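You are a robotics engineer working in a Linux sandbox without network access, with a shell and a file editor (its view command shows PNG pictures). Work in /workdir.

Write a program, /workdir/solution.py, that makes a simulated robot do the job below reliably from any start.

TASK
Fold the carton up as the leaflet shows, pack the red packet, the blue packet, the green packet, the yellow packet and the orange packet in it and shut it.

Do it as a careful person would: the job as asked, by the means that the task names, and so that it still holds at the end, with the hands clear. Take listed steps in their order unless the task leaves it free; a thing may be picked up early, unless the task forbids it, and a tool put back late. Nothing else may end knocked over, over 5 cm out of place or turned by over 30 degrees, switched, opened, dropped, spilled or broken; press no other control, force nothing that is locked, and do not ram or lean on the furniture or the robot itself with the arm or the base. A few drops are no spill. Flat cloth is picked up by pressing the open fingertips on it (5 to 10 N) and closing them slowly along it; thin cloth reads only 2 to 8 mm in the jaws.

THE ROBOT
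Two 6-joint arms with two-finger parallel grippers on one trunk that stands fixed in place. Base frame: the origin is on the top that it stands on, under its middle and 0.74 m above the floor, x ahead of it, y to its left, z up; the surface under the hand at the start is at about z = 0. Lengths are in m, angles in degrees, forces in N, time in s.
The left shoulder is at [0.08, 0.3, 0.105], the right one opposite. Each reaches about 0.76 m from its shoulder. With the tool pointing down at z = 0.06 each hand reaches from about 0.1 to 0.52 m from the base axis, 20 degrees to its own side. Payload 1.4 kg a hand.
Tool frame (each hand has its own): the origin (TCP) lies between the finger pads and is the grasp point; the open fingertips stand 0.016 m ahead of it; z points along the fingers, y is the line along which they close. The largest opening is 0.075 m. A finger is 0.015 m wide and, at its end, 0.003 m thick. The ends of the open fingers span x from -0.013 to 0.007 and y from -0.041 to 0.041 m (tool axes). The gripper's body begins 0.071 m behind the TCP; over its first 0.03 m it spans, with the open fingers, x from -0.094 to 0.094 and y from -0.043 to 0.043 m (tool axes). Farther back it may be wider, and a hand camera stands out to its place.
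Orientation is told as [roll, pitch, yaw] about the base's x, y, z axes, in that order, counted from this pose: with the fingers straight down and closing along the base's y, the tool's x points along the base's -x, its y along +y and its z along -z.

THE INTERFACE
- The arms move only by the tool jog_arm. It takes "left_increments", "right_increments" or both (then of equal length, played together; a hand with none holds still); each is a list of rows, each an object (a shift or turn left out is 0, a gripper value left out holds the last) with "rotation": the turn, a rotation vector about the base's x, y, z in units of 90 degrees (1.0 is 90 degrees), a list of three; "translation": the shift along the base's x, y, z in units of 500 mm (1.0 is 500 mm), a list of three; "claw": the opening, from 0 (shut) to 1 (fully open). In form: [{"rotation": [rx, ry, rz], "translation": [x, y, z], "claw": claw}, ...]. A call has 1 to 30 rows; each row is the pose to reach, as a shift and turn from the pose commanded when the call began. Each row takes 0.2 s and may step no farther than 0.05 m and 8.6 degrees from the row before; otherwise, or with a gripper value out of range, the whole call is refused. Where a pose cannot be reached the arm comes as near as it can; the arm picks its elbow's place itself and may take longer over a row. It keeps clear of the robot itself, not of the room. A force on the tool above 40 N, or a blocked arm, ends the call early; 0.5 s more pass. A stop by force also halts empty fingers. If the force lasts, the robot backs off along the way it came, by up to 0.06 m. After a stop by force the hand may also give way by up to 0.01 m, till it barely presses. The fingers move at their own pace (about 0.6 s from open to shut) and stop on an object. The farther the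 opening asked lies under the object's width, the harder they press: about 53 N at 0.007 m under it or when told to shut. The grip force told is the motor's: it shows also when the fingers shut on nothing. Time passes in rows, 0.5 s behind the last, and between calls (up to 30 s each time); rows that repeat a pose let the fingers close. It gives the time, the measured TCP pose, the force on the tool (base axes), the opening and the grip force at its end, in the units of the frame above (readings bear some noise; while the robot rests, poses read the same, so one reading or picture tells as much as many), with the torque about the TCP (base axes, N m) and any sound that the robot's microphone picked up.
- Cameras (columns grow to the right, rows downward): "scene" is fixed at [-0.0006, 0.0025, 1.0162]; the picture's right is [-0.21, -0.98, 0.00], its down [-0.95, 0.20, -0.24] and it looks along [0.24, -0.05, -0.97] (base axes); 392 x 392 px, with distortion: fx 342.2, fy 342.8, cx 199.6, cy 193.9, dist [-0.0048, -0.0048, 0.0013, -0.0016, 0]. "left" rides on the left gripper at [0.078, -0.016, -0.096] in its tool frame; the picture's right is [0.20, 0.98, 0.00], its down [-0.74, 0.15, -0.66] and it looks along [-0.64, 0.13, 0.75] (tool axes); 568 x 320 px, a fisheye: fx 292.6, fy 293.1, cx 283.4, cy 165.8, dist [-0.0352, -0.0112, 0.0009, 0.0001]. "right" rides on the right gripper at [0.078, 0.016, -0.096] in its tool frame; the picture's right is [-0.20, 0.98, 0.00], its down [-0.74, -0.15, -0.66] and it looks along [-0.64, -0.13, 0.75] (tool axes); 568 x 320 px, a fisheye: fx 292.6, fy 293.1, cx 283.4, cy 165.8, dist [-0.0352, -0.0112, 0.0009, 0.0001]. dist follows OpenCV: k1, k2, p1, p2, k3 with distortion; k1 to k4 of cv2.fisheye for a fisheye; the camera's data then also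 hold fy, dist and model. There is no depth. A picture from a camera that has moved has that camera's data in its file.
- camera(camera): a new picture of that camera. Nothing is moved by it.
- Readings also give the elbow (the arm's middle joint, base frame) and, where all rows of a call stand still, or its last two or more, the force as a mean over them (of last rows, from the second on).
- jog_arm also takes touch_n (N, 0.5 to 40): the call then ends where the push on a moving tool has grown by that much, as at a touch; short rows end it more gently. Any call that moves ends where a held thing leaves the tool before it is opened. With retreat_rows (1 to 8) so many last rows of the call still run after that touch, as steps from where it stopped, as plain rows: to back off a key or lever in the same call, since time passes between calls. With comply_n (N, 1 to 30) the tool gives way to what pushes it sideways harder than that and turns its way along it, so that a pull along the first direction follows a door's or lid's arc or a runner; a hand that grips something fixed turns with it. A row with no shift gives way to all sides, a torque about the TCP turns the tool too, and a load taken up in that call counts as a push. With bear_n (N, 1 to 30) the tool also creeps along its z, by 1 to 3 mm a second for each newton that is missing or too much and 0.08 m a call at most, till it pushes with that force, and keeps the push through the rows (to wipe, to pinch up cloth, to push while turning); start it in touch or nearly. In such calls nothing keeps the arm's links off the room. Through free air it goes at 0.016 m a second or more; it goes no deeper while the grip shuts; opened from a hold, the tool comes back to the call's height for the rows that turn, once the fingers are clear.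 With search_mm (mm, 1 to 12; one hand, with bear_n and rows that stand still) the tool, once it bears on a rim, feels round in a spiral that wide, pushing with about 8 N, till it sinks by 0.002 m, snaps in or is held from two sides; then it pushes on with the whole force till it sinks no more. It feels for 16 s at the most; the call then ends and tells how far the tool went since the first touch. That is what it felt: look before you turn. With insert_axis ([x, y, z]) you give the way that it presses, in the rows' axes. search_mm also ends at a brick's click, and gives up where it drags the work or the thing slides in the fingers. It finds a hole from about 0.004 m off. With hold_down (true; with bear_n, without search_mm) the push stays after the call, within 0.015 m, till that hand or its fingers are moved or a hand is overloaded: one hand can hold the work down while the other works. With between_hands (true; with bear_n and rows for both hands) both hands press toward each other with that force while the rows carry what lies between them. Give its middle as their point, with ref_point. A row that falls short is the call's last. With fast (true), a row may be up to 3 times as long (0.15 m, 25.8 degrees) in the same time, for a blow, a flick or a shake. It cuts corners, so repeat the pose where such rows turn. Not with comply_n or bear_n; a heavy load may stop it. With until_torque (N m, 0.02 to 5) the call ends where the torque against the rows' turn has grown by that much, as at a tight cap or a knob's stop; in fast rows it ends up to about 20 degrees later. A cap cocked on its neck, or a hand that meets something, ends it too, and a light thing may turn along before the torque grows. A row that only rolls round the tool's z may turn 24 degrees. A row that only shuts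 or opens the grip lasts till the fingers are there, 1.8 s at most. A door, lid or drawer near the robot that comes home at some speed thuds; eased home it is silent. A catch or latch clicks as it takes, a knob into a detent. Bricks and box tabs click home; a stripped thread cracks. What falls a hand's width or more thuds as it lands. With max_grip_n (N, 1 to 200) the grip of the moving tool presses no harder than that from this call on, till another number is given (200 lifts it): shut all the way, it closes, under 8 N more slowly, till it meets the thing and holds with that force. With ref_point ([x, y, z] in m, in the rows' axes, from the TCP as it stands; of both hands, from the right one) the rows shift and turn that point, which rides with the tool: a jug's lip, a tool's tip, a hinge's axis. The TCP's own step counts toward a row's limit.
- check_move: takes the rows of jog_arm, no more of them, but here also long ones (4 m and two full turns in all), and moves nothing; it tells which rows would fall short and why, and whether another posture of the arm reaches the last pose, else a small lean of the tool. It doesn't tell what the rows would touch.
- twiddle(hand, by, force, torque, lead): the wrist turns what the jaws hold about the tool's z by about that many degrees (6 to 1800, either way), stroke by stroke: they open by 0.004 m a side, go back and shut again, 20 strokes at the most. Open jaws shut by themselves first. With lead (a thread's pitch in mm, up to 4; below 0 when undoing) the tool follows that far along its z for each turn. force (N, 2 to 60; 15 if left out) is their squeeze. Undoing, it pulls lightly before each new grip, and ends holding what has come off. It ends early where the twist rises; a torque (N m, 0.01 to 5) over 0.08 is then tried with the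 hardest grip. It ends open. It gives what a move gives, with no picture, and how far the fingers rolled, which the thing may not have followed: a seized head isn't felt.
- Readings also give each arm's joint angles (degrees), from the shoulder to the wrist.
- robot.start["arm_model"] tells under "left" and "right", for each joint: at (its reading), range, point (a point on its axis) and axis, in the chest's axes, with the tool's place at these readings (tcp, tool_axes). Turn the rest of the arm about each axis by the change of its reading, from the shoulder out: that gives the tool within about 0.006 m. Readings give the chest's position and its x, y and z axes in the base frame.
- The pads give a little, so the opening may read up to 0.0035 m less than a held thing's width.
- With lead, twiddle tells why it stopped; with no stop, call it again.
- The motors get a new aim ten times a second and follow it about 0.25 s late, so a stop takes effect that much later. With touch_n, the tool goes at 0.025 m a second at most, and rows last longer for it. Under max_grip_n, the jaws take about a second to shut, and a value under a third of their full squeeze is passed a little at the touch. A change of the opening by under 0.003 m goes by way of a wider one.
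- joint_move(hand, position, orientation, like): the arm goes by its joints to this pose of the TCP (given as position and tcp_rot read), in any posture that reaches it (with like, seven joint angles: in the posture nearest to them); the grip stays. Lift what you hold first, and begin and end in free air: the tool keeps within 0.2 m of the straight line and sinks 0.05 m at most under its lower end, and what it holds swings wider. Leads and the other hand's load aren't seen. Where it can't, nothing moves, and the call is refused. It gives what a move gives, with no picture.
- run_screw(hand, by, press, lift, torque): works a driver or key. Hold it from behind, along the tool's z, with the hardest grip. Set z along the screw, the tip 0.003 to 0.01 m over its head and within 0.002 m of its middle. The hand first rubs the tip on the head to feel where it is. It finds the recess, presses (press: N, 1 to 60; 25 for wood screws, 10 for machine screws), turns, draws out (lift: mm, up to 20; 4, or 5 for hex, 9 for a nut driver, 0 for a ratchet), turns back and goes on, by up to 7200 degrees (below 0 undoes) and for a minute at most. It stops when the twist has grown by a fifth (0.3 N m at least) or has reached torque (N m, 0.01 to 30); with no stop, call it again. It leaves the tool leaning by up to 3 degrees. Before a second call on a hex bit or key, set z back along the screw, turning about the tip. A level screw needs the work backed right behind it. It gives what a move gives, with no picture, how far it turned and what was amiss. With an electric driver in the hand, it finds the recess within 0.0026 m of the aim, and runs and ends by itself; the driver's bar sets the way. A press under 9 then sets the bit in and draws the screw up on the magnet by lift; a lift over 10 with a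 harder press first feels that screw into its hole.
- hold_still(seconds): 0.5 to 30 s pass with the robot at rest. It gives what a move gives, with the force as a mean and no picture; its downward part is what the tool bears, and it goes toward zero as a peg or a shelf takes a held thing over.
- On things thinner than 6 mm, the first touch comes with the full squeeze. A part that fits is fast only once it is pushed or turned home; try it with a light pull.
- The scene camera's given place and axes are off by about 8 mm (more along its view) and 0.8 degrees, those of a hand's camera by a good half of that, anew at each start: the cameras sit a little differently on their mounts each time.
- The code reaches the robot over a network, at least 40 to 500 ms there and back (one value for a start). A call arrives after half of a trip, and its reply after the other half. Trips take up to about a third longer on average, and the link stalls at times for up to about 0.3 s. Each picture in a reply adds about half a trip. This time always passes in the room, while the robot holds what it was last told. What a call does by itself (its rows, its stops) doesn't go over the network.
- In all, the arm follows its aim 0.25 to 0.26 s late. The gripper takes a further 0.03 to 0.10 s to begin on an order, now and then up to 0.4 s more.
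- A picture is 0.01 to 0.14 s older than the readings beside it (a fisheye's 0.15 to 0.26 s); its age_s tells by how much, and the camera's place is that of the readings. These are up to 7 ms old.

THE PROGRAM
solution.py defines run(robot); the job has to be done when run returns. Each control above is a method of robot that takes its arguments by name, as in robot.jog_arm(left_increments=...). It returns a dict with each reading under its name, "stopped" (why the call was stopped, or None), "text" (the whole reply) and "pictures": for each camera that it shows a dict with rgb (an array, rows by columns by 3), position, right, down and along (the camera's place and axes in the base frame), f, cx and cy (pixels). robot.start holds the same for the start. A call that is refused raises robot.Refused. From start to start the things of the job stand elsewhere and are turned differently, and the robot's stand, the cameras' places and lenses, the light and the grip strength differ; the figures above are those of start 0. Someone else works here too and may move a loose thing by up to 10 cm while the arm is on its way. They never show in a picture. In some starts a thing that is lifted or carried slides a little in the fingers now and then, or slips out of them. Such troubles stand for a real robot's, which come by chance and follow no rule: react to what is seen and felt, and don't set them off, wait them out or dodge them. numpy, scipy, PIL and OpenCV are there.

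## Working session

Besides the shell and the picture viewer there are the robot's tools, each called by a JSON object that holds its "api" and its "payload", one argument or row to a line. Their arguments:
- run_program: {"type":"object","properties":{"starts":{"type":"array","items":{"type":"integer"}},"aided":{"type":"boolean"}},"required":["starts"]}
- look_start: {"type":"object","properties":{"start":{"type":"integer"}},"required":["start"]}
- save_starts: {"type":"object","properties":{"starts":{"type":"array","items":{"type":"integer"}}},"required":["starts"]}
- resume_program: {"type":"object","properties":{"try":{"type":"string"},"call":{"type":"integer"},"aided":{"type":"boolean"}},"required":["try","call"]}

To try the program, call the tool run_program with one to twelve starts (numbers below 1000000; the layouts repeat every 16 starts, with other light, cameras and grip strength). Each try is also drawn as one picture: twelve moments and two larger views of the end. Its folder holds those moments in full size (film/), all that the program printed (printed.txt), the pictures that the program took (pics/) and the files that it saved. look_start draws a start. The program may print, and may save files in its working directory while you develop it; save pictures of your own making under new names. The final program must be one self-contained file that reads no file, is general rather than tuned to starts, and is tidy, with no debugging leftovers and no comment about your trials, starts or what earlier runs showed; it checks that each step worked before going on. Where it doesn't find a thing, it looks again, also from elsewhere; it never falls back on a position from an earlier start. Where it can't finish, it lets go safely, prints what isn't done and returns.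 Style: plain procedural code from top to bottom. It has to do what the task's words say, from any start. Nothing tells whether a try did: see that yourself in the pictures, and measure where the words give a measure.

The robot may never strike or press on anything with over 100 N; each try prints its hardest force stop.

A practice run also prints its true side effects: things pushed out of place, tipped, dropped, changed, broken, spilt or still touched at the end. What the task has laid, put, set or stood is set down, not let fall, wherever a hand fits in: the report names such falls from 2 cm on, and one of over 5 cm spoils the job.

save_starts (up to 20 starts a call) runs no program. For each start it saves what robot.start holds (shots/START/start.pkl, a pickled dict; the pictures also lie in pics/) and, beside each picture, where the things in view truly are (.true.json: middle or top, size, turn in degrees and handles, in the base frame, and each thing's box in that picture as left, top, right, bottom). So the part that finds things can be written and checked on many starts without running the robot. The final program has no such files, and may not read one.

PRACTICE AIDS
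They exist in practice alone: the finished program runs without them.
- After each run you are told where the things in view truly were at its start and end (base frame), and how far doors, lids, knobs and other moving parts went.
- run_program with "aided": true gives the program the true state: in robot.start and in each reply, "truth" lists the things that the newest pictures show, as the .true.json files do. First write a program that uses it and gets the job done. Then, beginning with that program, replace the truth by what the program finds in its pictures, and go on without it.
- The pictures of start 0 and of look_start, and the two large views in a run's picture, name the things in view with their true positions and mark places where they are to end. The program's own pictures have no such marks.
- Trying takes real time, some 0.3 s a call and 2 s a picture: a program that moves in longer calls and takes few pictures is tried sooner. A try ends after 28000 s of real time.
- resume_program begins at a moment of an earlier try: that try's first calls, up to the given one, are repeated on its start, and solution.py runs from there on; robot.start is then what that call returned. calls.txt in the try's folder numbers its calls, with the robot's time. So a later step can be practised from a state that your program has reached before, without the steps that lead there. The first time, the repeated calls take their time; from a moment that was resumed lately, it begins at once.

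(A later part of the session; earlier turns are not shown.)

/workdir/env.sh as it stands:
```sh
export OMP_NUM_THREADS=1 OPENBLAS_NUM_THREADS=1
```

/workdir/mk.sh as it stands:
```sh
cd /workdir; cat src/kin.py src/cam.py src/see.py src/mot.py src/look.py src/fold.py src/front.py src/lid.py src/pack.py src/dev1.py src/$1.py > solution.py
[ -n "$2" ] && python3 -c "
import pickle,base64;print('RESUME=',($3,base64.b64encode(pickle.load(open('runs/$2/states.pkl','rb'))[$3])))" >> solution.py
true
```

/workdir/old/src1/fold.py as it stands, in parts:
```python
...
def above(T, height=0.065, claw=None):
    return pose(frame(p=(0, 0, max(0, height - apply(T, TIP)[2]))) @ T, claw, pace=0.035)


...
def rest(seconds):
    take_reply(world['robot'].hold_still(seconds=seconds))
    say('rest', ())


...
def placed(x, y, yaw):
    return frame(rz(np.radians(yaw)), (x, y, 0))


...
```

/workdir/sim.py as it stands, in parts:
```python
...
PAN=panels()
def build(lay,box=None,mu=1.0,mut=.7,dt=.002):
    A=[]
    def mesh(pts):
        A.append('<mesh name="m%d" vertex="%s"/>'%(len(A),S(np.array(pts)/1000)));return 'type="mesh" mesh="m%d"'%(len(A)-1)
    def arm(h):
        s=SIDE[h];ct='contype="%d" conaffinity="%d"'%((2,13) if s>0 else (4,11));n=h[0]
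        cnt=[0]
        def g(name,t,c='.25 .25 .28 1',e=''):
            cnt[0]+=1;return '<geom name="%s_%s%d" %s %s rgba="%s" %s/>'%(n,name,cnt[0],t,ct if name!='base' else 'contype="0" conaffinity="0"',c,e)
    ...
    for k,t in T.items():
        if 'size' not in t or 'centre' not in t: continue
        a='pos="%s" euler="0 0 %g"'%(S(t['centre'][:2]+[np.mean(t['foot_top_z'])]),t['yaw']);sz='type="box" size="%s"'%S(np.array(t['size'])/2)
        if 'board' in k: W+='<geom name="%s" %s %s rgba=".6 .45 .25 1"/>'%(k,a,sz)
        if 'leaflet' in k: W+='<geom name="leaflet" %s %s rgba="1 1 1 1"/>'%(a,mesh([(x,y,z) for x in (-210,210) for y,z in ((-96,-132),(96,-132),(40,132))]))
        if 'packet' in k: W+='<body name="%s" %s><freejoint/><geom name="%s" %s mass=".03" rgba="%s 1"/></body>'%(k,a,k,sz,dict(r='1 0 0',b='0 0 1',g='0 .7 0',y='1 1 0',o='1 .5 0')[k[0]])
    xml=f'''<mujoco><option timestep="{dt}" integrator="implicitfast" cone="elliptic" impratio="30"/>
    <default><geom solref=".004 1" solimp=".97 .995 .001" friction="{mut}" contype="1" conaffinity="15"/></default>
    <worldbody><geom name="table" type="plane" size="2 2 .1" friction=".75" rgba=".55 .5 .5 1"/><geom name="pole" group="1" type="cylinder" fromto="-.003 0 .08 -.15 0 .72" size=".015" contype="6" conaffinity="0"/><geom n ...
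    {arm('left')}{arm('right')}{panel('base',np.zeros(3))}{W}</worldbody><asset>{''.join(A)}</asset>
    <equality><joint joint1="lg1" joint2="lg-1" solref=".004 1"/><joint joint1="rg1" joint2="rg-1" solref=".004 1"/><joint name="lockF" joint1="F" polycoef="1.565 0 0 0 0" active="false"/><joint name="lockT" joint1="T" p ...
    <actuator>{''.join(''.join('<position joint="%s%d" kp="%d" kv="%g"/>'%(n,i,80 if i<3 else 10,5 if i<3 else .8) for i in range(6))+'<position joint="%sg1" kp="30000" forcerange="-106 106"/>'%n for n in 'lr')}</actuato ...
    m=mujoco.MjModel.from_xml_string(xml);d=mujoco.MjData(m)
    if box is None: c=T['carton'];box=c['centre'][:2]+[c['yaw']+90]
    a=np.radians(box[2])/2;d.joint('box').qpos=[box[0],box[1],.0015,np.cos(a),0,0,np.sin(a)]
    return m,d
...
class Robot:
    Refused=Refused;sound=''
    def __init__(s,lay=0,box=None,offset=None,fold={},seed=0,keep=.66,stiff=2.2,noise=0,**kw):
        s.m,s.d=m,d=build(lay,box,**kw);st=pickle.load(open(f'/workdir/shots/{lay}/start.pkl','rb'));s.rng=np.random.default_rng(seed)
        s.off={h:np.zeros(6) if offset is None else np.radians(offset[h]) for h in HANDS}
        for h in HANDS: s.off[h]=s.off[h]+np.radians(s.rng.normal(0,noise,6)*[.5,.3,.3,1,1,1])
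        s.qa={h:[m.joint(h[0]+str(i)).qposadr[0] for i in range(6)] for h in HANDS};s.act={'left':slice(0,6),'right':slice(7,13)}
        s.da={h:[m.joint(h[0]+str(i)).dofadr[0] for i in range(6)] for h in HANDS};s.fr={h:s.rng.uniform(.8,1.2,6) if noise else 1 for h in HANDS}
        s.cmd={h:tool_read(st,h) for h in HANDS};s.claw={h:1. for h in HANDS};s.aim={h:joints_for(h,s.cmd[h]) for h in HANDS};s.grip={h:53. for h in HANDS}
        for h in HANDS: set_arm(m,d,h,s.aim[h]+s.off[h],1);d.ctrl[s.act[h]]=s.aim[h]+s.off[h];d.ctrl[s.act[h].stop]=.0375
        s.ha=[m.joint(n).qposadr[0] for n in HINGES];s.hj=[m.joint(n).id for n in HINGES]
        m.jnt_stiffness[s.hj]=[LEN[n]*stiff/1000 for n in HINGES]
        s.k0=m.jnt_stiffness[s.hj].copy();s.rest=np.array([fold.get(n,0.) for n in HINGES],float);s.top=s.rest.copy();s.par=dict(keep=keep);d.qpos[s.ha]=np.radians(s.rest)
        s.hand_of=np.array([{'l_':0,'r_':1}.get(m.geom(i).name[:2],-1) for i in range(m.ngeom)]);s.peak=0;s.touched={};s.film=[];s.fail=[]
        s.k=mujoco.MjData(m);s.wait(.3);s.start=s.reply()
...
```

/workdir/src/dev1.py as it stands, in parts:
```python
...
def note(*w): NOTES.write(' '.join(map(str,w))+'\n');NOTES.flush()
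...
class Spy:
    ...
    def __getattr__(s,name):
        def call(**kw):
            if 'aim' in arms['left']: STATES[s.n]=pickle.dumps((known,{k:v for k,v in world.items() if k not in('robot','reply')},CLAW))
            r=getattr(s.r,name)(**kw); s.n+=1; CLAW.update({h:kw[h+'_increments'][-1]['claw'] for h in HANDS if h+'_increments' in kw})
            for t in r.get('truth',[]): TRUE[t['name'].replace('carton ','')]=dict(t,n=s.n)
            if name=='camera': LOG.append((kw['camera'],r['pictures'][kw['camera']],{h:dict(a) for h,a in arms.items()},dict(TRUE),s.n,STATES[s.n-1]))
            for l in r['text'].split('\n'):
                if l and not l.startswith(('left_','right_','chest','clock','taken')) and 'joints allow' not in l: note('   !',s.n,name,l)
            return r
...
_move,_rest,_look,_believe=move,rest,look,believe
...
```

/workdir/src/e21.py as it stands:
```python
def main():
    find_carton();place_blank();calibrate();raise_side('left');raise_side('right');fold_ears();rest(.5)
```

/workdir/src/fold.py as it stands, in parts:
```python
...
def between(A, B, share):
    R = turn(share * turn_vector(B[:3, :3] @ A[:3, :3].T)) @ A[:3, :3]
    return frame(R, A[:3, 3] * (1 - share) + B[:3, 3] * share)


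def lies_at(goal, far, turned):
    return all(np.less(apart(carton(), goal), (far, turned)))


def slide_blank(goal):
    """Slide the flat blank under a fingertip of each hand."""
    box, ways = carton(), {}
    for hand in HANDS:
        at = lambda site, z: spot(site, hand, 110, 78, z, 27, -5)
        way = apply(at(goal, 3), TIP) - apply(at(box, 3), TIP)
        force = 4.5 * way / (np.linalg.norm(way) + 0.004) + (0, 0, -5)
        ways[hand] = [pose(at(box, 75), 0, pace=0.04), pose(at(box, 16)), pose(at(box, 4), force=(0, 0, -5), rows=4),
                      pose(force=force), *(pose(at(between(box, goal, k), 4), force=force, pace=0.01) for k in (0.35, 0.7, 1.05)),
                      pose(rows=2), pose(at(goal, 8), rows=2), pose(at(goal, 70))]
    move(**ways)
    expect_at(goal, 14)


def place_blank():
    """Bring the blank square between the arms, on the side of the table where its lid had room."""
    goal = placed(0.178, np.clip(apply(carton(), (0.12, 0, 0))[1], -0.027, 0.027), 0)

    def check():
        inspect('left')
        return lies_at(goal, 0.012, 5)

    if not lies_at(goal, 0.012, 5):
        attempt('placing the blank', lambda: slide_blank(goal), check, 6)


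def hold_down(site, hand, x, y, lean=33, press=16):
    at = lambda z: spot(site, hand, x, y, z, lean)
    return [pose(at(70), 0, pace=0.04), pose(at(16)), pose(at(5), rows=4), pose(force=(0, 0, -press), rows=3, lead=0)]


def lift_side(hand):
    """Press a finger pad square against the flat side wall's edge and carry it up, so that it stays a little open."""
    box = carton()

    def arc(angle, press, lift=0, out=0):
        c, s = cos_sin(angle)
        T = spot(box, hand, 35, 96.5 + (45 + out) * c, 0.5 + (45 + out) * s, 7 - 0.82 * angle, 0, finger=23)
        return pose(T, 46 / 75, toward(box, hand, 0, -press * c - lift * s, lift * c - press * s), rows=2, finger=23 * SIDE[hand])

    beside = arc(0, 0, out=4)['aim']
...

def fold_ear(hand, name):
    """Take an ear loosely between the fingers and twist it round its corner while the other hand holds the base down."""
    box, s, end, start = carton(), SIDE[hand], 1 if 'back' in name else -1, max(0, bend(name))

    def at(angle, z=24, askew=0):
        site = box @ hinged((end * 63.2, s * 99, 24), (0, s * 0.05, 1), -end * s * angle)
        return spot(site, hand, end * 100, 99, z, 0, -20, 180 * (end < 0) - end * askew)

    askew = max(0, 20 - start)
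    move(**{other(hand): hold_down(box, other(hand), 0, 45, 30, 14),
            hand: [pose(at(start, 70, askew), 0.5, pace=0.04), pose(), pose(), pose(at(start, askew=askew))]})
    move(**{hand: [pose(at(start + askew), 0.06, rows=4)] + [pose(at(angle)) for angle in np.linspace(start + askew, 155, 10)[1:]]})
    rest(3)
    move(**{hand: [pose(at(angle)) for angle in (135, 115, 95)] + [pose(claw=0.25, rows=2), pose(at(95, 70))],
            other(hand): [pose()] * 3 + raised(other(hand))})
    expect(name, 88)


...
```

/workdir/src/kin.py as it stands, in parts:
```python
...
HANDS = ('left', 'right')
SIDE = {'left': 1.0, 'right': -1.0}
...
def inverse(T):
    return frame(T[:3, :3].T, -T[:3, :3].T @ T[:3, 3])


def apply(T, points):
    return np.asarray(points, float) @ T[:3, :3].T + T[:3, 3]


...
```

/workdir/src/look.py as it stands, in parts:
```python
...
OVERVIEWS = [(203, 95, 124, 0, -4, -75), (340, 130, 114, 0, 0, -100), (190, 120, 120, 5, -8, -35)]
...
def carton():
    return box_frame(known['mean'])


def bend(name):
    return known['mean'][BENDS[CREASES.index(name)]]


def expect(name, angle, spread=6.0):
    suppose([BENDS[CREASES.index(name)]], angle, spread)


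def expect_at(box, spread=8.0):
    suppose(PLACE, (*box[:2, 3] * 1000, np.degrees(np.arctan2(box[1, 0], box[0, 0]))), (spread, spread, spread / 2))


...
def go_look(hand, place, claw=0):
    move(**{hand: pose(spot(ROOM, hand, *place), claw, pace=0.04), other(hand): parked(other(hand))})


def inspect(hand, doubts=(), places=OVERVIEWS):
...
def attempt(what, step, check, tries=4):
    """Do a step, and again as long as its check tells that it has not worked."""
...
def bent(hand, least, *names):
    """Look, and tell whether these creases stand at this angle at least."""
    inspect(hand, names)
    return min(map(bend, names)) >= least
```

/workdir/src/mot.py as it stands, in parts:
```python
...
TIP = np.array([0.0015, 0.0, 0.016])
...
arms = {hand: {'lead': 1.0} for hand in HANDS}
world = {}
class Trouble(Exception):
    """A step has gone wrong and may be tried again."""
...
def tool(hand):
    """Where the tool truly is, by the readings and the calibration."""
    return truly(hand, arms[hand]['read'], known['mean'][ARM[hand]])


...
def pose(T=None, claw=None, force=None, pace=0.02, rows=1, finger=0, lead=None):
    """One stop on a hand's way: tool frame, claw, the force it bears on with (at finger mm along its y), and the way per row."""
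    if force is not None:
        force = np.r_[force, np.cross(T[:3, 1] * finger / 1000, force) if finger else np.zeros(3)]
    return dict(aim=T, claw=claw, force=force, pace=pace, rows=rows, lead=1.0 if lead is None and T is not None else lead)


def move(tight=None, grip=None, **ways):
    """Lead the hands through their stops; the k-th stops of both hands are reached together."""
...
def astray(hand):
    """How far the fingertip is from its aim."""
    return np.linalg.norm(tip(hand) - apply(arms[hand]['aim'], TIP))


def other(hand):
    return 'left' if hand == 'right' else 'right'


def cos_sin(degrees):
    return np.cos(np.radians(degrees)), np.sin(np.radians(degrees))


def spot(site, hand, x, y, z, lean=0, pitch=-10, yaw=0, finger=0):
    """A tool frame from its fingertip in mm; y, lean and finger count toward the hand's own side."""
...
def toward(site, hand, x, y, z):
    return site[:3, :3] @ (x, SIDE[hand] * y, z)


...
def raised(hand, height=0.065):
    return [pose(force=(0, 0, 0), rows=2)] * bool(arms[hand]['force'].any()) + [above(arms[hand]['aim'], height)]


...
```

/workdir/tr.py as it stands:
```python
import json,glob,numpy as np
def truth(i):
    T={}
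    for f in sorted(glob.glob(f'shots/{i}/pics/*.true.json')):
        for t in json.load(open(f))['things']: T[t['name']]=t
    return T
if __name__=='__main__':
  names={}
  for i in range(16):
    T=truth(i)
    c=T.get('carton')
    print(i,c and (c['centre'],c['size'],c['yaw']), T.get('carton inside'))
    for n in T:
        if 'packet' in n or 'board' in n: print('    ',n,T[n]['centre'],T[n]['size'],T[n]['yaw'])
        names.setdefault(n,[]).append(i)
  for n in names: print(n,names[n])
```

```bash
cd /workdir && . ./env.sh && sed -i "s/and 'joints allow' not in l: note('   !',s.n,name,l)/and not re.search('joints allow|stops so far',l): note('   !',s.n,name,re.sub('approached as far as the arm can: |; the commanded.*|; shor.*','',l))/" src/dev1.py
cat > src/e23.py <<'E'
def trial(hand,lean,follow,inward,hold=16,down=6,w=75,x=0):
    box=carton();s=SIDE[hand]
    at=lambda y,z,a=0:spot(box,hand,x,y,z,lean-follow*a,0,finger=w/2)
    def st():
        T=inverse(box)@tool(hand);p=apply(T,TIP+(0,s*w/2000,0))*1000;f=box[:3,:3].T@world['reply'][hand+'_ft_force'];a=TRUE.get(hand+' side',{}).get('now',-1)
        return '\n   y%.1f z%.1f l%.0f f%.0f,%.0f a%.1f edge%.1f'%(p[1]*s,p[2],-s*np.degrees(np.arcsin(T[1,2])),f[1]*s,f[2],a,45*np.sin(np.radians(a)))
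    o=[]
    _move(**{other(hand):hold_down(box,other(hand),0,40,press=hold),hand:[pose(at(149,50),w/75,pace=.04),pose(at(147,14)),pose(at(146,.5),force=(0,0,-down),rows=4),pose()]})
    _move(**{hand:[pose(at(141.6,.5),force=toward(box,hand,0,-inward-down*.4,-down),rows=4),pose(rows=2)]});o+=[st()]
    for a in (0,5,10,15,20,26,32,40):
        c,sn=cos_sin(a)
        _move(**{hand:pose(at(96.5+45*c,.5+45*sn,a),force=toward(box,hand,0,-inward*c,min(2,a/5)-inward*sn*.7),rows=3)});o+=[st()]
        if astray(hand)>.018: break
    _move(**{hand:[pose(at(150,28),rows=3),pose(at(150,50))],other(hand):[pose(),*raised(other(hand))]})
    note(hand[0],lean,follow,inward,*o)
    go_look(hand,OVERVIEWS[0]);_look(hand)
    return a==40
def main():
    trial('left',5,0,9) or trial('left',5,.5,9) or trial('left',5,.5,14,24)
    trial('right',5,.5,5) or trial('right',5,0,14,24) or trial('right',5,.5,14,24)
E
sh mk.sh e23 052_start7 37
```

```text
(no output)
```

{"api": "resume_program", "payload": {
  "try": "052_start7",
  "call": 37,
  "aided": true
}}

```text
start 7: the program ran to its end; ended at 236 s after 72 calls; force stops 0; side effects: none; picture: runs/053_start7/film.png
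truly, at the start (base frame, m): carton middle [0.213, -0.088, 0.002], turned -56.0 degrees; red packet middle [0.311, 0.195, 0.019], turned -168.0 degrees; carton inside top [0.214, -0.087, 0.003], turned -56.0 degrees; blue packet middle [0.358, 0.261, 0.018], turned -168.0 degrees; green packet middle [0.288, 0.303, 0.019], turned -168.0 degrees; yellow packet middle [0.37, -0.449, 0.018], turned -115.0 degrees; orange packet middle [0.281, -0.452, 0.018], turned -115.0 degrees; left order board middle [0.329, 0.255, 0.005], turned 102.0 degrees; right order board middle [0.326, -0.451, 0.005], turned 155.0 degrees; carton left lid wing middle [0.299, 0.1, 0.002], turned to 0.0 degrees (shut 90.0, open 0.0); carton lid flap middle [0.423, 0.053, 0.002], turned to 0.0 degrees (shut 90.0, open 0.0); carton right front ear middle [0.203, -0.238, 0.002], turned to -0.0 degrees (shut 90.0, open 0.0); orange t-shirt middle [0.411, 0.579, 0.035], its own corners (two of the hem, then the upper outer ends) [[0.383, 0.545, 0.006], [0.394, 0.603, 0.005], [0.379, 0.665, 0.005], [0.448, 0.531, 0.005]], the middle of its top edge [0.427, 0.635, 0.026], 20% lying open; blue washing tub middle [0.4, 0.58, 0.035], turned -90.0 degrees; carton lid middle [0.357, 0.008, 0.002], turned to -0.0 degrees (shut 90.0, open 0.0); carton left back ear middle [0.22, 0.06, 0.002], turned to 0.0 degrees (shut 90.0, open 0.0)
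truly, at the end (base frame, m): carton middle [0.186, -0.028, 0.002], turned -88.0 degrees; red packet middle [0.311, 0.195, 0.019], turned -168.0 degrees; carton inside top [0.188, -0.028, 0.003], turned -88.0 degrees; blue packet middle [0.358, 0.261, 0.018], turned -168.0 degrees; green packet middle [0.288, 0.303, 0.019], turned -168.0 degrees; yellow packet middle [0.37, -0.449, 0.018], turned -115.0 degrees; orange packet middle [0.281, -0.452, 0.018], turned -115.0 degrees; left order board middle [0.329, 0.255, 0.005], turned 102.0 degrees; carton right side middle [0.191, -0.147, 0.007], turned to 13.2 degrees (shut 90.0, open 0.0); carton right back ear middle [0.28, -0.143, 0.007], turned to 0.1 degrees (shut 90.0, open 0.0); carton back wall middle [0.276, -0.025, 0.002], turned to 0.1 degrees (shut 90.0, open 0.0); carton right front ear middle [0.1, -0.15, 0.007], turned to 0.0 degrees (shut 90.0, open 0.0); carton left back ear middle [0.27, 0.094, 0.006], turned to 0.2 degrees (shut 90.0, open 0.0); carton front wall middle [0.097, -0.032, 0.002], turned to 0.0 degrees (shut 90.0, open 0.0); carton left side middle [0.182, 0.09, 0.006], turned to 10.6 degrees (shut 90.0, open 0.0); carton wall top middle [0.071, -0.033, 0.002], turned to 0.0 degrees (shut 90.0, open 0.0)
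truly, parts that move: carton left lid wing turns from 90 (shut) to 0 (open) degrees: 0 at the start, 0 to 0.5 on the way, 0.5 at the end; carton lid flap turns from 90 (shut) to 0 (open) degrees: 0 at the start, 0 to 0 on the way, 0 at the end; carton right front ear turns from 90 (shut) to 0 (open) degrees: -0 at the start, -0 to 0.1 on the way, 0 at the end; carton lid turns from 90 (shut) to 0 (open) degrees: -0 at the start, -0 to 0.1 on the way, 0.1 at the end; carton left back ear turns from 90 (shut) to 0 (open) degrees: 0 at the start, 0 to 0.2 on the way, 0.2 at the end; carton right side turns from 90 (shut) to 0 (open) degrees: 0 at the start, 0 to 35 on the way, 13.2 at the end; carton left side turns from 90 (shut) to 0 (open) degrees: 0 at the start, 0 to 31.5 on the way, 10.6 at the end; carton right back ear turns from 90 (shut) to 0 (open) degrees: 0 at the start, 0 to 0.2 on the way, 0.1 at the end
```

```bash
cd /workdir; cat runs/053_*/notes.txt | cut -c1-130
```

```text
l 5 0 9 
   y138.9 z2.0 l5 f13,6 a0.2 edge0.2 
   y139.1 z2.3 l5 f12,1 a0.3 edge0.2 
   y138.7 z4.4 l6 f9,-4 a2.5 edge2.0 
   y138.7 z6.9 l6 f8,-4 a5.3 edge4.2 
   y138.3 z10.6 l6 f9,-5 a10.0 edge7.8 
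   y137.9 z11.9 l6 f8,-5 a11.8 edge9.2 
   y91.8 z29.0 l15 f-1,-2 a0.5 edge0.4
l 5 0.5 9 
   y134.1 z1.6 l6 f12,4 a0.5 edge0.4 
   y134.3 z1.8 l6 f12,0 a0.6 edge0.5 
   y134.5 z3.7 l4 f11,-1 a2.9 edge2.3 
   y134.1 z7.5 l2 f11,-2 a7.7 edge6.0 
   y133.3 z9.8 l-1 f12,-3 a10.6 edge8.3 
   y132.8 z12.0 l-4 f11,-2 a13.3 edge10.4 
   y87.8 z18.1 l2 f3,0 a0.9 edge0.7
l 5 0.5 14 
   y133.1 z1.3 l7 f18,3 a0.8 edge0.6 
   y133.1 z1.5 l7 f17,-1 a0.8 edge0.6 
   y132.8 z3.0 l5 f18,-1 a2.5 edge2.0 
   y132.4 z4.7 l2 f16,-2 a4.9 edge3.8 
   y131.9 z7.4 l-0 f16,-3 a8.6 edge6.7 
   y131.4 z9.9 l-3 f17,-2 a11.9 edge9.3 
   y130.0 z13.6 l-6 f16,-1 a17.2 edge13.3 
   y128.5 z18.0 l-9 f15,-1 a23.1 edge17.7 
   y125.5 z23.5 l-14 f15,1 a31.5 edge23.5
r 5 0.5 5 
   y142.1 z0.8 l4 f7,6 a0.2 edge0.2 
   y139.9 z1.2 l5 f5,-1 a0.2 edge0.2 
   y139.5 z3.7 l3 f8,-3 a3.1 edge2.4 
   y138.7 z7.1 l0 f8,-3 a7.5 edge5.9 
   y117.8 z14.7 l2 f4,-0 a0.2 edge0.2
r 5 0 14 
   y136.9 z0.2 l6 f18,6 a0.1 edge0.1 
   y136.9 z0.7 l6 f14,-1 a0.2 edge0.2 
   y136.4 z2.3 l6 f13,-4 a1.3 edge1.0 
   y136.2 z6.4 l6 f12,-5 a6.5 edge5.1 
   y135.8 z8.9 l6 f13,-4 a9.4 edge7.3 
   y135.3 z11.9 l6 f13,-4 a13.2 edge10.3 
   y134.0 z16.8 l6 f12,-4 a19.8 edge15.2 
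   y77.1 z31.6 l18 f0,-2 a3.7 edge2.9
r 5 0.5 14 
   y134.1 z0.6 l6 f18,5 a3.7 edge2.9 
   y133.6 z0.9 l6 f14,1 a3.7 edge2.9 
   y132.6 z3.2 l5 f15,0 a6.4 edge5.0 
   y131.6 z6.5 l2 f15,-2 a11.2 edge8.7 
   y131.0 z9.3 l-0 f15,-1 a15.2 edge11.8 
   y129.9 z12.8 l-3 f15,-1 a19.8 edge15.2 
   y128.6 z15.4 l-6 f14,-1 a23.5 edge17.9 
   y126.2 z19.5 l-9 f14,0 a29.8 edge22.4 
   y123.9 z22.8 l-13 f14,0 a35.0 edge25.8
```

```bash
cd /workdir && . ./env.sh && python3 - <<'E'
s=open('src/fold.py').read()
a=s.index("def slide_blank(");b=s.index("def fold_ear(")
s=s[:a]+'''def slide_blank(goal):
    """Slide the blank by its flat lid, under a fingertip of each hand."""
    box, ways = carton(), {}
    for hand in HANDS:
        at = lambda site, z: spot(site, hand, 138, 76, z, 27, -5)
        way = apply(at(goal, 3), TIP) - apply(at(box, 3), TIP)
        force = 4.5 * way / (np.linalg.norm(way) + 0.004) + (0, 0, -5)
        ways[hand] = [pose(at(box, 75), 0, pace=0.04), pose(at(box, 16)), pose(at(box, 4), force=(0, 0, -5), rows=4),
                      pose(force=force), *(pose(at(between(box, goal, k), 4), force=force, pace=0.01) for k in (0.35, 0.7, 1.08)),
                      pose(rows=2), pose(at(goal, 8), rows=2), pose(at(goal, 70))]
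    move(**ways)
    expect_at(goal, 14)


def place_blank(far=0.025):
    """Bring the blank square between the arms, on the side of the table where its lid had room."""
    goal = world.setdefault('place', placed(0.178, np.clip(apply(carton(), (0.12, 0, 0))[1], -0.027, 0.027), 0))
    lies_well = lambda: lies_at(goal, far, 6) and abs(carton()[1, 3]) < 0.042

    def check():
        inspect('left')
        return lies_well()

    if not lies_well():
        attempt('placing the blank', lambda: slide_blank(goal), check, 6)


def hold_down(site, hand, x=0, y=36, lean=32, press=16):
    at = lambda z: spot(site, hand, x, y, z, lean)
    return [pose(at(70), 0, pace=0.04), pose(at(16)), pose(at(5), rows=4), pose(force=(0, 0, -press), rows=3, lead=0)]


def lift_side(hand):
    """Press a finger pad square against the flat side wall's edge and carry it up, so that it stays a little open."""
    box = carton()

    def arc(angle, press, lift=0, out=0, rows=3):
        c, s = cos_sin(angle)
        T = spot(box, hand, 0, 96.5 + (45 + out) * c, 0.5 + (45 + out) * s, 5 - 0.48 * angle, 0, finger=37.5)
        return pose(T, 1, toward(box, hand, 0, -press * c, lift - 0.7 * press * s), rows=rows)

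    beside = arc(0, 0, out=6)['aim']
    move(**{other(hand): hold_down(box, other(hand), press=26),
            hand: [above(beside, 0.07, 1), above(beside, 0.014), arc(0, 0, -6, 4, 4), pose(), arc(0, 19, -6, rows=5), pose()]})
    move(**{hand: [arc(angle, 17, min(2.5, angle / 4)) for angle in (0, 5, 10, 15, 20, 26, 32, 39, 46)]})
    rest(2)
    slipped = astray(hand) > 0.02
    move(**{hand: [arc(34, 8), arc(24, 0), arc(22, 0, out=14)]})
    expect(hand + ' side', 2 if slipped else 15)
    if slipped:
        raise Trouble('the edge slipped off the finger')


def fold_side(hand, goal=146):
    """Get under the lifted side wall and push it well past upright, since it springs back."""
    box, start = carton(), bend(hand + ' side')
    at = lambda y, z: spot(box, hand, 0, y, z, 38, -6, finger=37.5)

    def place(angle, off=1.5):
        c, s = cos_sin(angle)
        y, z = (96.5 + 45 * c + off * s, 1.5 + 45 * s - off * c) - 8 * np.array(cos_sin(max(angle, 52)))
        return y, max(z, 5.5)

    def arc(angle):
        c, s = cos_sin(angle)
        push = np.interp(angle - start, (0, 15, 70), (1, 3.5, 5.5)) + np.interp(angle, (goal - 20, goal), (0, 5))
        return pose(at(*place(angle)), force=toward(box, hand, 0, -push * s, push * min(c, 0.6)), finger=37.5 * SIDE[hand], rows=2)

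    y, z = place(start, 6)
    if not arms[other(hand)]['force'].any():
        move(**{other(hand): hold_down(box, other(hand)), hand: pose(at(y + 20, 70), 1, pace=0.04)})
    move(**{hand: [pose(at(y + 18, z + 10), 1, rows=3), pose(at(y + 14, z), rows=3), pose(at(y, z), rows=3)]})
    move(**{hand: [arc(angle) for angle in np.arange(start + 4, 100, 10)]})
    expect(hand + ' side', max(start, 45), 15)
    if astray(hand) > 0.02:
        raise Trouble('the finger stuck under the wall')
    move(**{hand: [arc(angle) for angle in np.linspace(106, goal, 5)]})
    rest(4)
    move(**{hand: [pose(at(69, 32), rows=3), pose(at(88, 65), rows=3)],
            other(hand): [pose(), pose(), *raised(other(hand))]})
    for name, angle in (('side', 83), ('front ear', -7), ('back ear', -7)):
        expect(f'{hand} {name}', angle)


def raise_side(hand):
    name = hand + ' side'

    def step():
        place_blank()
        if bend(name) < 13:
            lift_side(hand)
        fold_side(hand)

    attempt(f'raising the {name} wall', step, lambda: bent(hand, 78, name), 6)


'''+s[b:]
s=s.replace("hold_down(box, other(hand), 0, 45, 30, 14)","hold_down(box, other(hand), 0, 42, 30, 14)")
s=s.replace('''holds the base down."""
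''','''holds the base down."""
    place_blank()
''')
open('src/fold.py','w').write(s)
E
sed -i 's/stiff=2.2/stiff=3.8/' sim.py; sed -i 's/place_blank()/place_blank(.012)/' src/e21.py
for y in -.035; do MUTE='tip:base' python3 local.py "place_blank(.012);raise_side('left');raise_side('right')" "dict(lay=7,mu=.9,noise=.15,seed=1)" | grep -v "^      " | cut -c1-120| head -34; done; cat old/src1/e1[0-7].py | cut -c1-260
```

```text
3 slide_blank box=211,-85,1,31,0 | l 164,66,69 e2,0,-1 f-1,-1,-7 w0 | r 83,-65,70 e-1,0,0 f-1,3,-7 w0
6 slide_blank box=210,-82,1,29,0 | l 161,68,69 e2,0,-1 f0,-1,-7 w0 | r 84,-65,70 e-1,0,0 f-1,3,-7 w0
9 slide_blank box=208,-79,1,26,0 | l 157,73,69 e2,0,-1 f0,-1,-7 w0 | r 88,-64,70 e-1,0,0 f-1,3,-7 w0
12 slide_blank box=207,-76,1,25,0 | l 155,72,69 e1,0,-1 f0,-1,-7 w0 | r 89,-66,70 e-1,0,0 f-1,3,-7 w0
   ! 14 jog_arm PEAK 33 N
15 slide_blank box=206,-73,1,23,0 | l 152,75,69 e1,0,-1 f0,-1,-7 w0 | r 91,-66,70 e-1,0,0 f-1,3,-7 w0
18 slide_blank box=205,-71,1,21,0 | l 150,78,69 e1,0,-1 f0,-1,-7 w0 | r 93,-65,70 e-1,0,0 f-1,3,-7 w0
TROUBLE placing the blank did not work
77 s in 18 s
def main():
    box=locate()
    go(left=raised('left')+[parked('left')],right=raised('right')+[parked('right')])
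    for hand in ('right','left'):
        go(**{other(hand):hold_down(locate(),other(hand),0,45,lean=30)})
        fold_ear(locate(),hand,1);fold_ear(locate(),hand,-1)
        go(**{hand:parked(hand),other(hand):raised(other(hand))});snap('scene')
def main():
    box=locate()
    if TRUE['left front ear']['now']<60 if 'left front ear' in TRUE else 1:
        go(right=raised('right',.02)+hold_down(box,'right',0,45,lean=30)[1:],left=raised('left'))
        fold_ear(box,'left',-1)
    go(left=raised('left')+[pose(spot(box,'left',0,98,70,3,0,-40))],right=raised('right')+[pose(spot(np.eye(4),'right',330,300,130,0,-15))])
    swing_box(locate(),placed(.23,-.01,-90),placed(.22,-.02,-40))
    go(left=pose(spot(np.eye(4),'left',260,150,100,20,-10,-20)))
    roll_front(locate())
def main():
    box=locate()
    go(right=raised("right"),left=[pose(claw=.4,rows=2)]+raised('left')+[pose(spot(np.eye(4),'left',260,150,100,20,-10,-20))])
    crease_front(locate());roll_front(locate())
    snap("left","right")
def main():
    box=locate();site=box@frame(rz(np.pi/2));arms['left']['claw']=.04
    at = lambda y, z, lean=0: spot(site, 'left', 52, y, z, lean, -10)
    go('a',left=pose(at(63,25),.04,(0,0,-5),rows=2),right=[pose(spot(site,'right',-10,20,80,50,-5)),pose(spot(site,'right',-10,-15,35,50,-5))],options={'max_grip_n':12})
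    snap('right')
    go('down',left=pose(force=(0,0,-22),rows=3,lead=0))
    snap('right')
    for w in (10,11,12,13): go('open',left=pose(at(63,20),w/75,(0,0,-3),rows=2));snap('right')
def main():
    go(left=[pose(claw=.4,rows=2)]+raised('left'),right=raised('right',.08)+[pose(spot(np.eye(4),'right',330,300,130,0,-15))],options={'max_grip_n':200})
    swing_box(locate(),placed(.14,-.03,0))
    for hand in HANDS:
        note(prise(locate(),hand,185,129.1)); go(**{hand:raised(hand)},options={'max_grip_n':200})
    for hand in HANDS:
        box=locate();fold_over(box,hand,185,91.9,37.2,172,hold_down(box,other(hand),170,45)); go(**{other(hand):raised(other(hand))})
    site=lambda:locate()@frame(rz(-np.pi/2))
    note(prise(site(),'left',-15,272.6)); go(left=raised('left'),options={'max_grip_n':200})
    fold_over(site(),'left',-15,234.6,38,172,hold_down(locate(),'right',150,40,lean=35),15,-38)
    go(right=raised('right')+[parked('right')],left=parked('left'));snap('left','right')
def main():
    go(left=raised('left'),right=raised('right'),options={'max_grip_n':200})
    for hand in HANDS:
        box=locate();fold_over(box,hand,185,91.9,37.2,172,hold_down(box,other(hand),165,42)); go(**{other(hand):raised(other(hand))})
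    site=lambda:locate()@frame(rz(-np.pi/2))
    note(prise(site(),'left',-15,272.6)); go(left=raised('left'))
    fold_over(site(),'left',-15,234.6,38,172,hold_down(locate(),'right',150,40,lean=35),22,-42)
    go(right=raised('right')+[parked('right')],left=parked('left'));snap('left','right')
def main():
    go(left=[pose(claw=.4,rows=2)]+raised('left')+[pose(at_front(locate(),70))],right=raised('right',.08)+[pose(spot(np.eye(4),'right',300,330,130,20,-15))],options={'max_grip_n':200})
    raise_back(locate(),placed(.26,.0,-88))
    go('turn',left=[pose(at_front(placed(.27,.02,-108)),rows=4),pose(force=(0,0,-3),lead=0)])
    fold_wing(locate(),-1);snap('right');fold_wing(locate(),1);snap('right');fold_flap(locate())
    snap('right','left')
def main():
    arms['left']['claw']=.07
    if tip('left')[2]>.04: go('take', left=[pose(at_front(locate(), 65), 0.5), pose(at_front(locate())), pose(claw=0.07, rows=3,lead=0), pose(rows=2)],right=pose(spot(np.eye(4),'right',330,250,190,40,-10)))
    fold_flap(locate())
    go('turn',left=[pose(at_front(placed(.265,.02,-85)),rows=4),pose(claw=.4,rows=3),pose(at_front(placed(.265,.02,-85),70))])
    shut(locate())
    snap('right','left')
```

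```bash
cd /workdir && sed -i 's/friction=".75" rgba=".55/friction=".45" rgba=".55/; s/mu=1.0,mut=.7/mu=1.0,mut=.45/' sim.py; for r in 038 039 040 041; do echo $r; cut -c1-120 runs/${r}_start0/notes.txt | tail -22; sed -n '/^def main/,$p' runs/${r}_start0/solution.py | cut -c1-200 | tail -n +2; done
```

```text
038
3  box=231,-14,2,-90,0 F=24 I=1 LB=88 LF=87 LS=84 RF=88 T=1 | l -166,28,99 e-2,-1,-1 f1,3,1 w30 | r 285,101,131 e-1,0,0 
4 fork box=231,-13,2,-90,0 RB=88 RS=82 | l -107,47,15 e0,-1,-1 f-2,-3,0 w26 | r 54,-16,5 e3,-1,0 f1,1,13 w0
   ! 5 jog_arm stopped in row 13 (left hand): the held thing left the tool; the commanded pose is now the measured one
6 twist box=231,-12,2,-90,0 F=37 I=8 T=50 | l -101,52,26 e12,4,12 f-1,0,2 w22
7 rest
8 off box=231,-11,2,-90,0 F=26 I=1 T=26 | l -125,47,78 e0,-1,1 f1,-1,-3 w30
9 behind | l -140,48,44 e1,0,-1 f-1,-1,2 w0
10 over box=232,-12,3,270,1 B=1 F=56 I=3 T=37 | l -90,47,67 e-6,0,-5 f-5,-3,-1 w0
11 over box=232,-21,2,269,0 B=0 F=91 I=8 LF=100 T=52 | l -69,45,54 e0,-1,1 f-4,-1,4 w47
12 over box=233,-28,2,269,0 I=27 RF=99 RS=84 T=60 | l -67,44,49 e8,-1,15 f-5,-3,12 w48
13 over I=29 LF=93 LS=91 RF=93 RS=91 T=98 | l -54,50,29 e22,5,7 f1,0,8 w31
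14 over box=233,-27,2,269,0 F=90 I=51 LF=92 RF=92 | l -58,51,23 e19,7,6 f5,1,7 w23
15 squeeze box=233,-26,2,269,1 B=1 F=89 I=60 LF=90 RF=90 | l -61,50,24 e18,6,4 f-1,-4,0 w18
16 squeeze box=233,-25,2,269,1 I=62 T=97 | l -61,50,24 e17,5,4 f-1,-2,0 w17
17 squeeze box=233,-25,3,269,1 I=64 LS=90 RS=90 T=96 | l -61,50,25 e17,6,5 f-1,-2,0 w17
18 rest I=66 T=94
19 open box=232,-8,2,-89,0 B=0 F=86 I=51 LF=89 T=84 | l -53,50,24 e7,2,4 f-2,-1,0 w38
20 up box=231,-5,2,-89,0 F=51 I=36 LF=88 LS=84 RS=85 T=55 | l -55,51,101 e1,2,1 f-1,0,-1 w38
    box=locate()
    go(right=raised("right"),left=[pose(claw=.4,rows=2)]+raised('left')+[pose(spot(np.eye(4),'left',260,150,100,20,-10,-20))])
    crease_front(locate());roll_front(locate())
    snap("left","right")
039
3 a box=231,-11,2,-90,0 F=91 I=121 LB=88 LS=88 RB=88 RF=90 RS=88 T=56 | l -62,46,28 e0,-2,1 f-3,-3,6 w9 | r 50,-14,72 e-
4 top T=57 | r -75,-51,56 e-3,-1,4 f0,0,3 w0
5 down5 I=120 T=58 | r -74,-49,54 e-2,1,2 f-2,1,5 w0
   ! 6 jog_arm right hand out of reach, approached as far as the arm can: row 3 (row 3: the arm would meet the robot's b
   ! 8 jog_arm right hand out of reach, approached as far as the arm can: row 3 (row 3: the arm would meet the robot's b
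9 down10 T=59 | r -75,-50,56 e-3,0,4 f0,0,1 w0
   ! 10 jog_arm right hand out of reach, approached as far as the arm can: row 3 (row 3: the arm would meet the robot's 
   ! 12 jog_arm right hand out of reach, approached as far as the arm can: row 3 (row 3: the arm would meet the robot's 
   ! 14 jog_arm right hand out of reach, approached as far as the arm can: row 3 (row 3: the arm would meet the robot's 
   ! 16 jog_arm right hand out of reach, approached as far as the arm can: row 3 (row 3: the arm would meet the robot's 
17 down15 box=231,-12,2,-90,0 T=60 | r -76,-51,56 e0,0,0 f1,0,1 w0
TROUBLE stopped at down15
    box=locate();site=box@frame(rz(np.pi/2));arms['left']['claw']=.04
    at = lambda y, z, lean=0: spot(site, 'left', 48, y, z, lean, -10)
    go('a',left=pose(at(63,27),.04,(0,0,-6),rows=2),right=raised('right'),options={'max_grip_n':14})
    top=lambda z:spot(site,'right',-50,-73,z,62,-22)
    go('top',right=[pose(top(75)),pose(top(60)),pose(top(52),rows=3)])
    for f in (5,10,15,20):
        go('down%d'%f,right=pose(force=(0,0,-f),rows=3,lead=0))
    snap('left','right')
    for w in (12,16,22): go('open',left=pose(claw=w/75,rows=4))
    go('open', left=[pose(at(63,22),rows=2),pose(claw=0.5, rows=3)],options={'max_grip_n':200})
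    go('up', right=raised('right',.08));snap('left','right')
040
3 a box=232,-26,2,269,0 B=1 F=88 I=56 LB=88 LF=90 LS=90 RB=88 RF=90 RS=91 T=97 | l -56,51,25 e4,2,3 f-3,-2,0 w22 | r 203
4 lean box=233,-33,2,268,1 F=90 I=67 LS=89 T=91 | l -59,49,24 e9,2,4 f-5,-2,4 w24
5 grip box=233,-36,3,268,1 F=91 I=110 LB=87 LF=91 RF=91 T=69 | l -64,49,27 e7,2,7 f-3,-1,4 w14
   ! 6 jog_arm stopped in row 4 (left hand): the held thing left the tool; the commanded pose is now the measured one
7 rock box=231,-33,2,268,0 I=102 LS=88 T=70 | l -62,51,27 e7,2,5 f0,0,1 w14
12.8
8 rock box=231,-34,2,269,0 F=90 I=110 LF=90 RF=90 | l -63,53,26 e6,3,4 f5,2,5 w9
8.2
9 rock box=232,-34,4,269,2 I=109 T=71 | l -64,52,26 e5,3,4 f5,2,5 w9
30.8
10 rest
11 open box=230,-29,2,269,0 F=89 I=101 T=72 | l -61,53,23 e3,2,1 f3,2,4 w12
12 open box=230,-28,2,269,0 I=99 T=73 | l -61,52,23 e2,1,1 f4,2,2 w13
13 open box=230,-27,2,269,0 I=93 T=75 | l -60,52,22 e2,1,0 f4,2,2 w15
14 open box=230,-24,2,269,0 F=88 I=84 LF=89 RF=89 T=72 | l -57,52,22 e2,1,0 f3,2,2 w23
15 open box=230,-19,2,269,0 F=86 I=73 T=66 | l -52,51,23 e5,0,1 f-3,-2,0 w38
TROUBLE the left arm does not reach there[-57.8  43.5 -34.8  92.7  19.2 -57. ]
    box=locate();site=box@frame(rz(np.pi/2))
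    at = lambda y, z, lean=0: spot(site, 'left', 48, y, z, lean, -10)
    go('a',left=pose(at(60,22),.3,rows=2),right=raised('right')+[parked('right')])
    go('lean',left=pose(at(60,20,-16),.3,(0,0,-3),rows=3))
    go('grip',left=pose(claw=.17,rows=3))
    for a,w in ((-8,12),(0,8),(2,4)):
        go('rock',left=pose(at(61,22,a),w/75,(0,0,-3),rows=3));note(world['reply']['left_gripper_force'])
    rest(1)
    for w in (9,12,16,22): go('open',left=pose(claw=w/75,rows=2))
    go('open', left=[pose(at(63,22),rows=2),pose(claw=0.5, rows=3)])
    go('up', left=raised('left',.08)+[pose(spot(site,'left',48,20,70,-20))]);snap('left')
041
3 a box=232,-34,2,269,0 F=90 I=108 LB=87 LS=88 RB=87 RS=88 T=72 | l -63,50,25 e0,-2,0 f-4,-2,5 w9 | r -13,-11,33 e2,-1,-
   ! 5 jog_arm heard: click, click
5 down I=100 LS=89 RF=90 RS=89 T=80 | l -63,50,22 e0,-2,-3 f1,0,19 w9
7 open box=234,-28,2,269,0 | l -62,43,5 e-5,-7,-15 f1,1,2 w9
9 open I=99 | l -62,44,5 e-5,-6,-15 f0,2,4 w11
11 open F=89 | l -62,45,5 e-5,-6,-15 f2,2,3 w12
13 open | l -62,44,5 e-5,-6,-15 f0,0,2 w12
    box=locate();site=box@frame(rz(np.pi/2));arms['left']['claw']=.04
    at = lambda y, z, lean=0: spot(site, 'left', 52, y, z, lean, -10)
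    go('a',left=pose(at(63,25),.04,(0,0,-5),rows=2),right=[pose(spot(site,'right',-10,20,80,50,-5)),pose(spot(site,'right',-10,-15,35,50,-5))],options={'max_grip_n':12})
    snap('right')
    go('down',left=pose(force=(0,0,-22),rows=3,lead=0))
    snap('right')
    for w in (10,11,12,13): go('open',left=pose(at(63,20),w/75,(0,0,-3),rows=2));snap('right')
```

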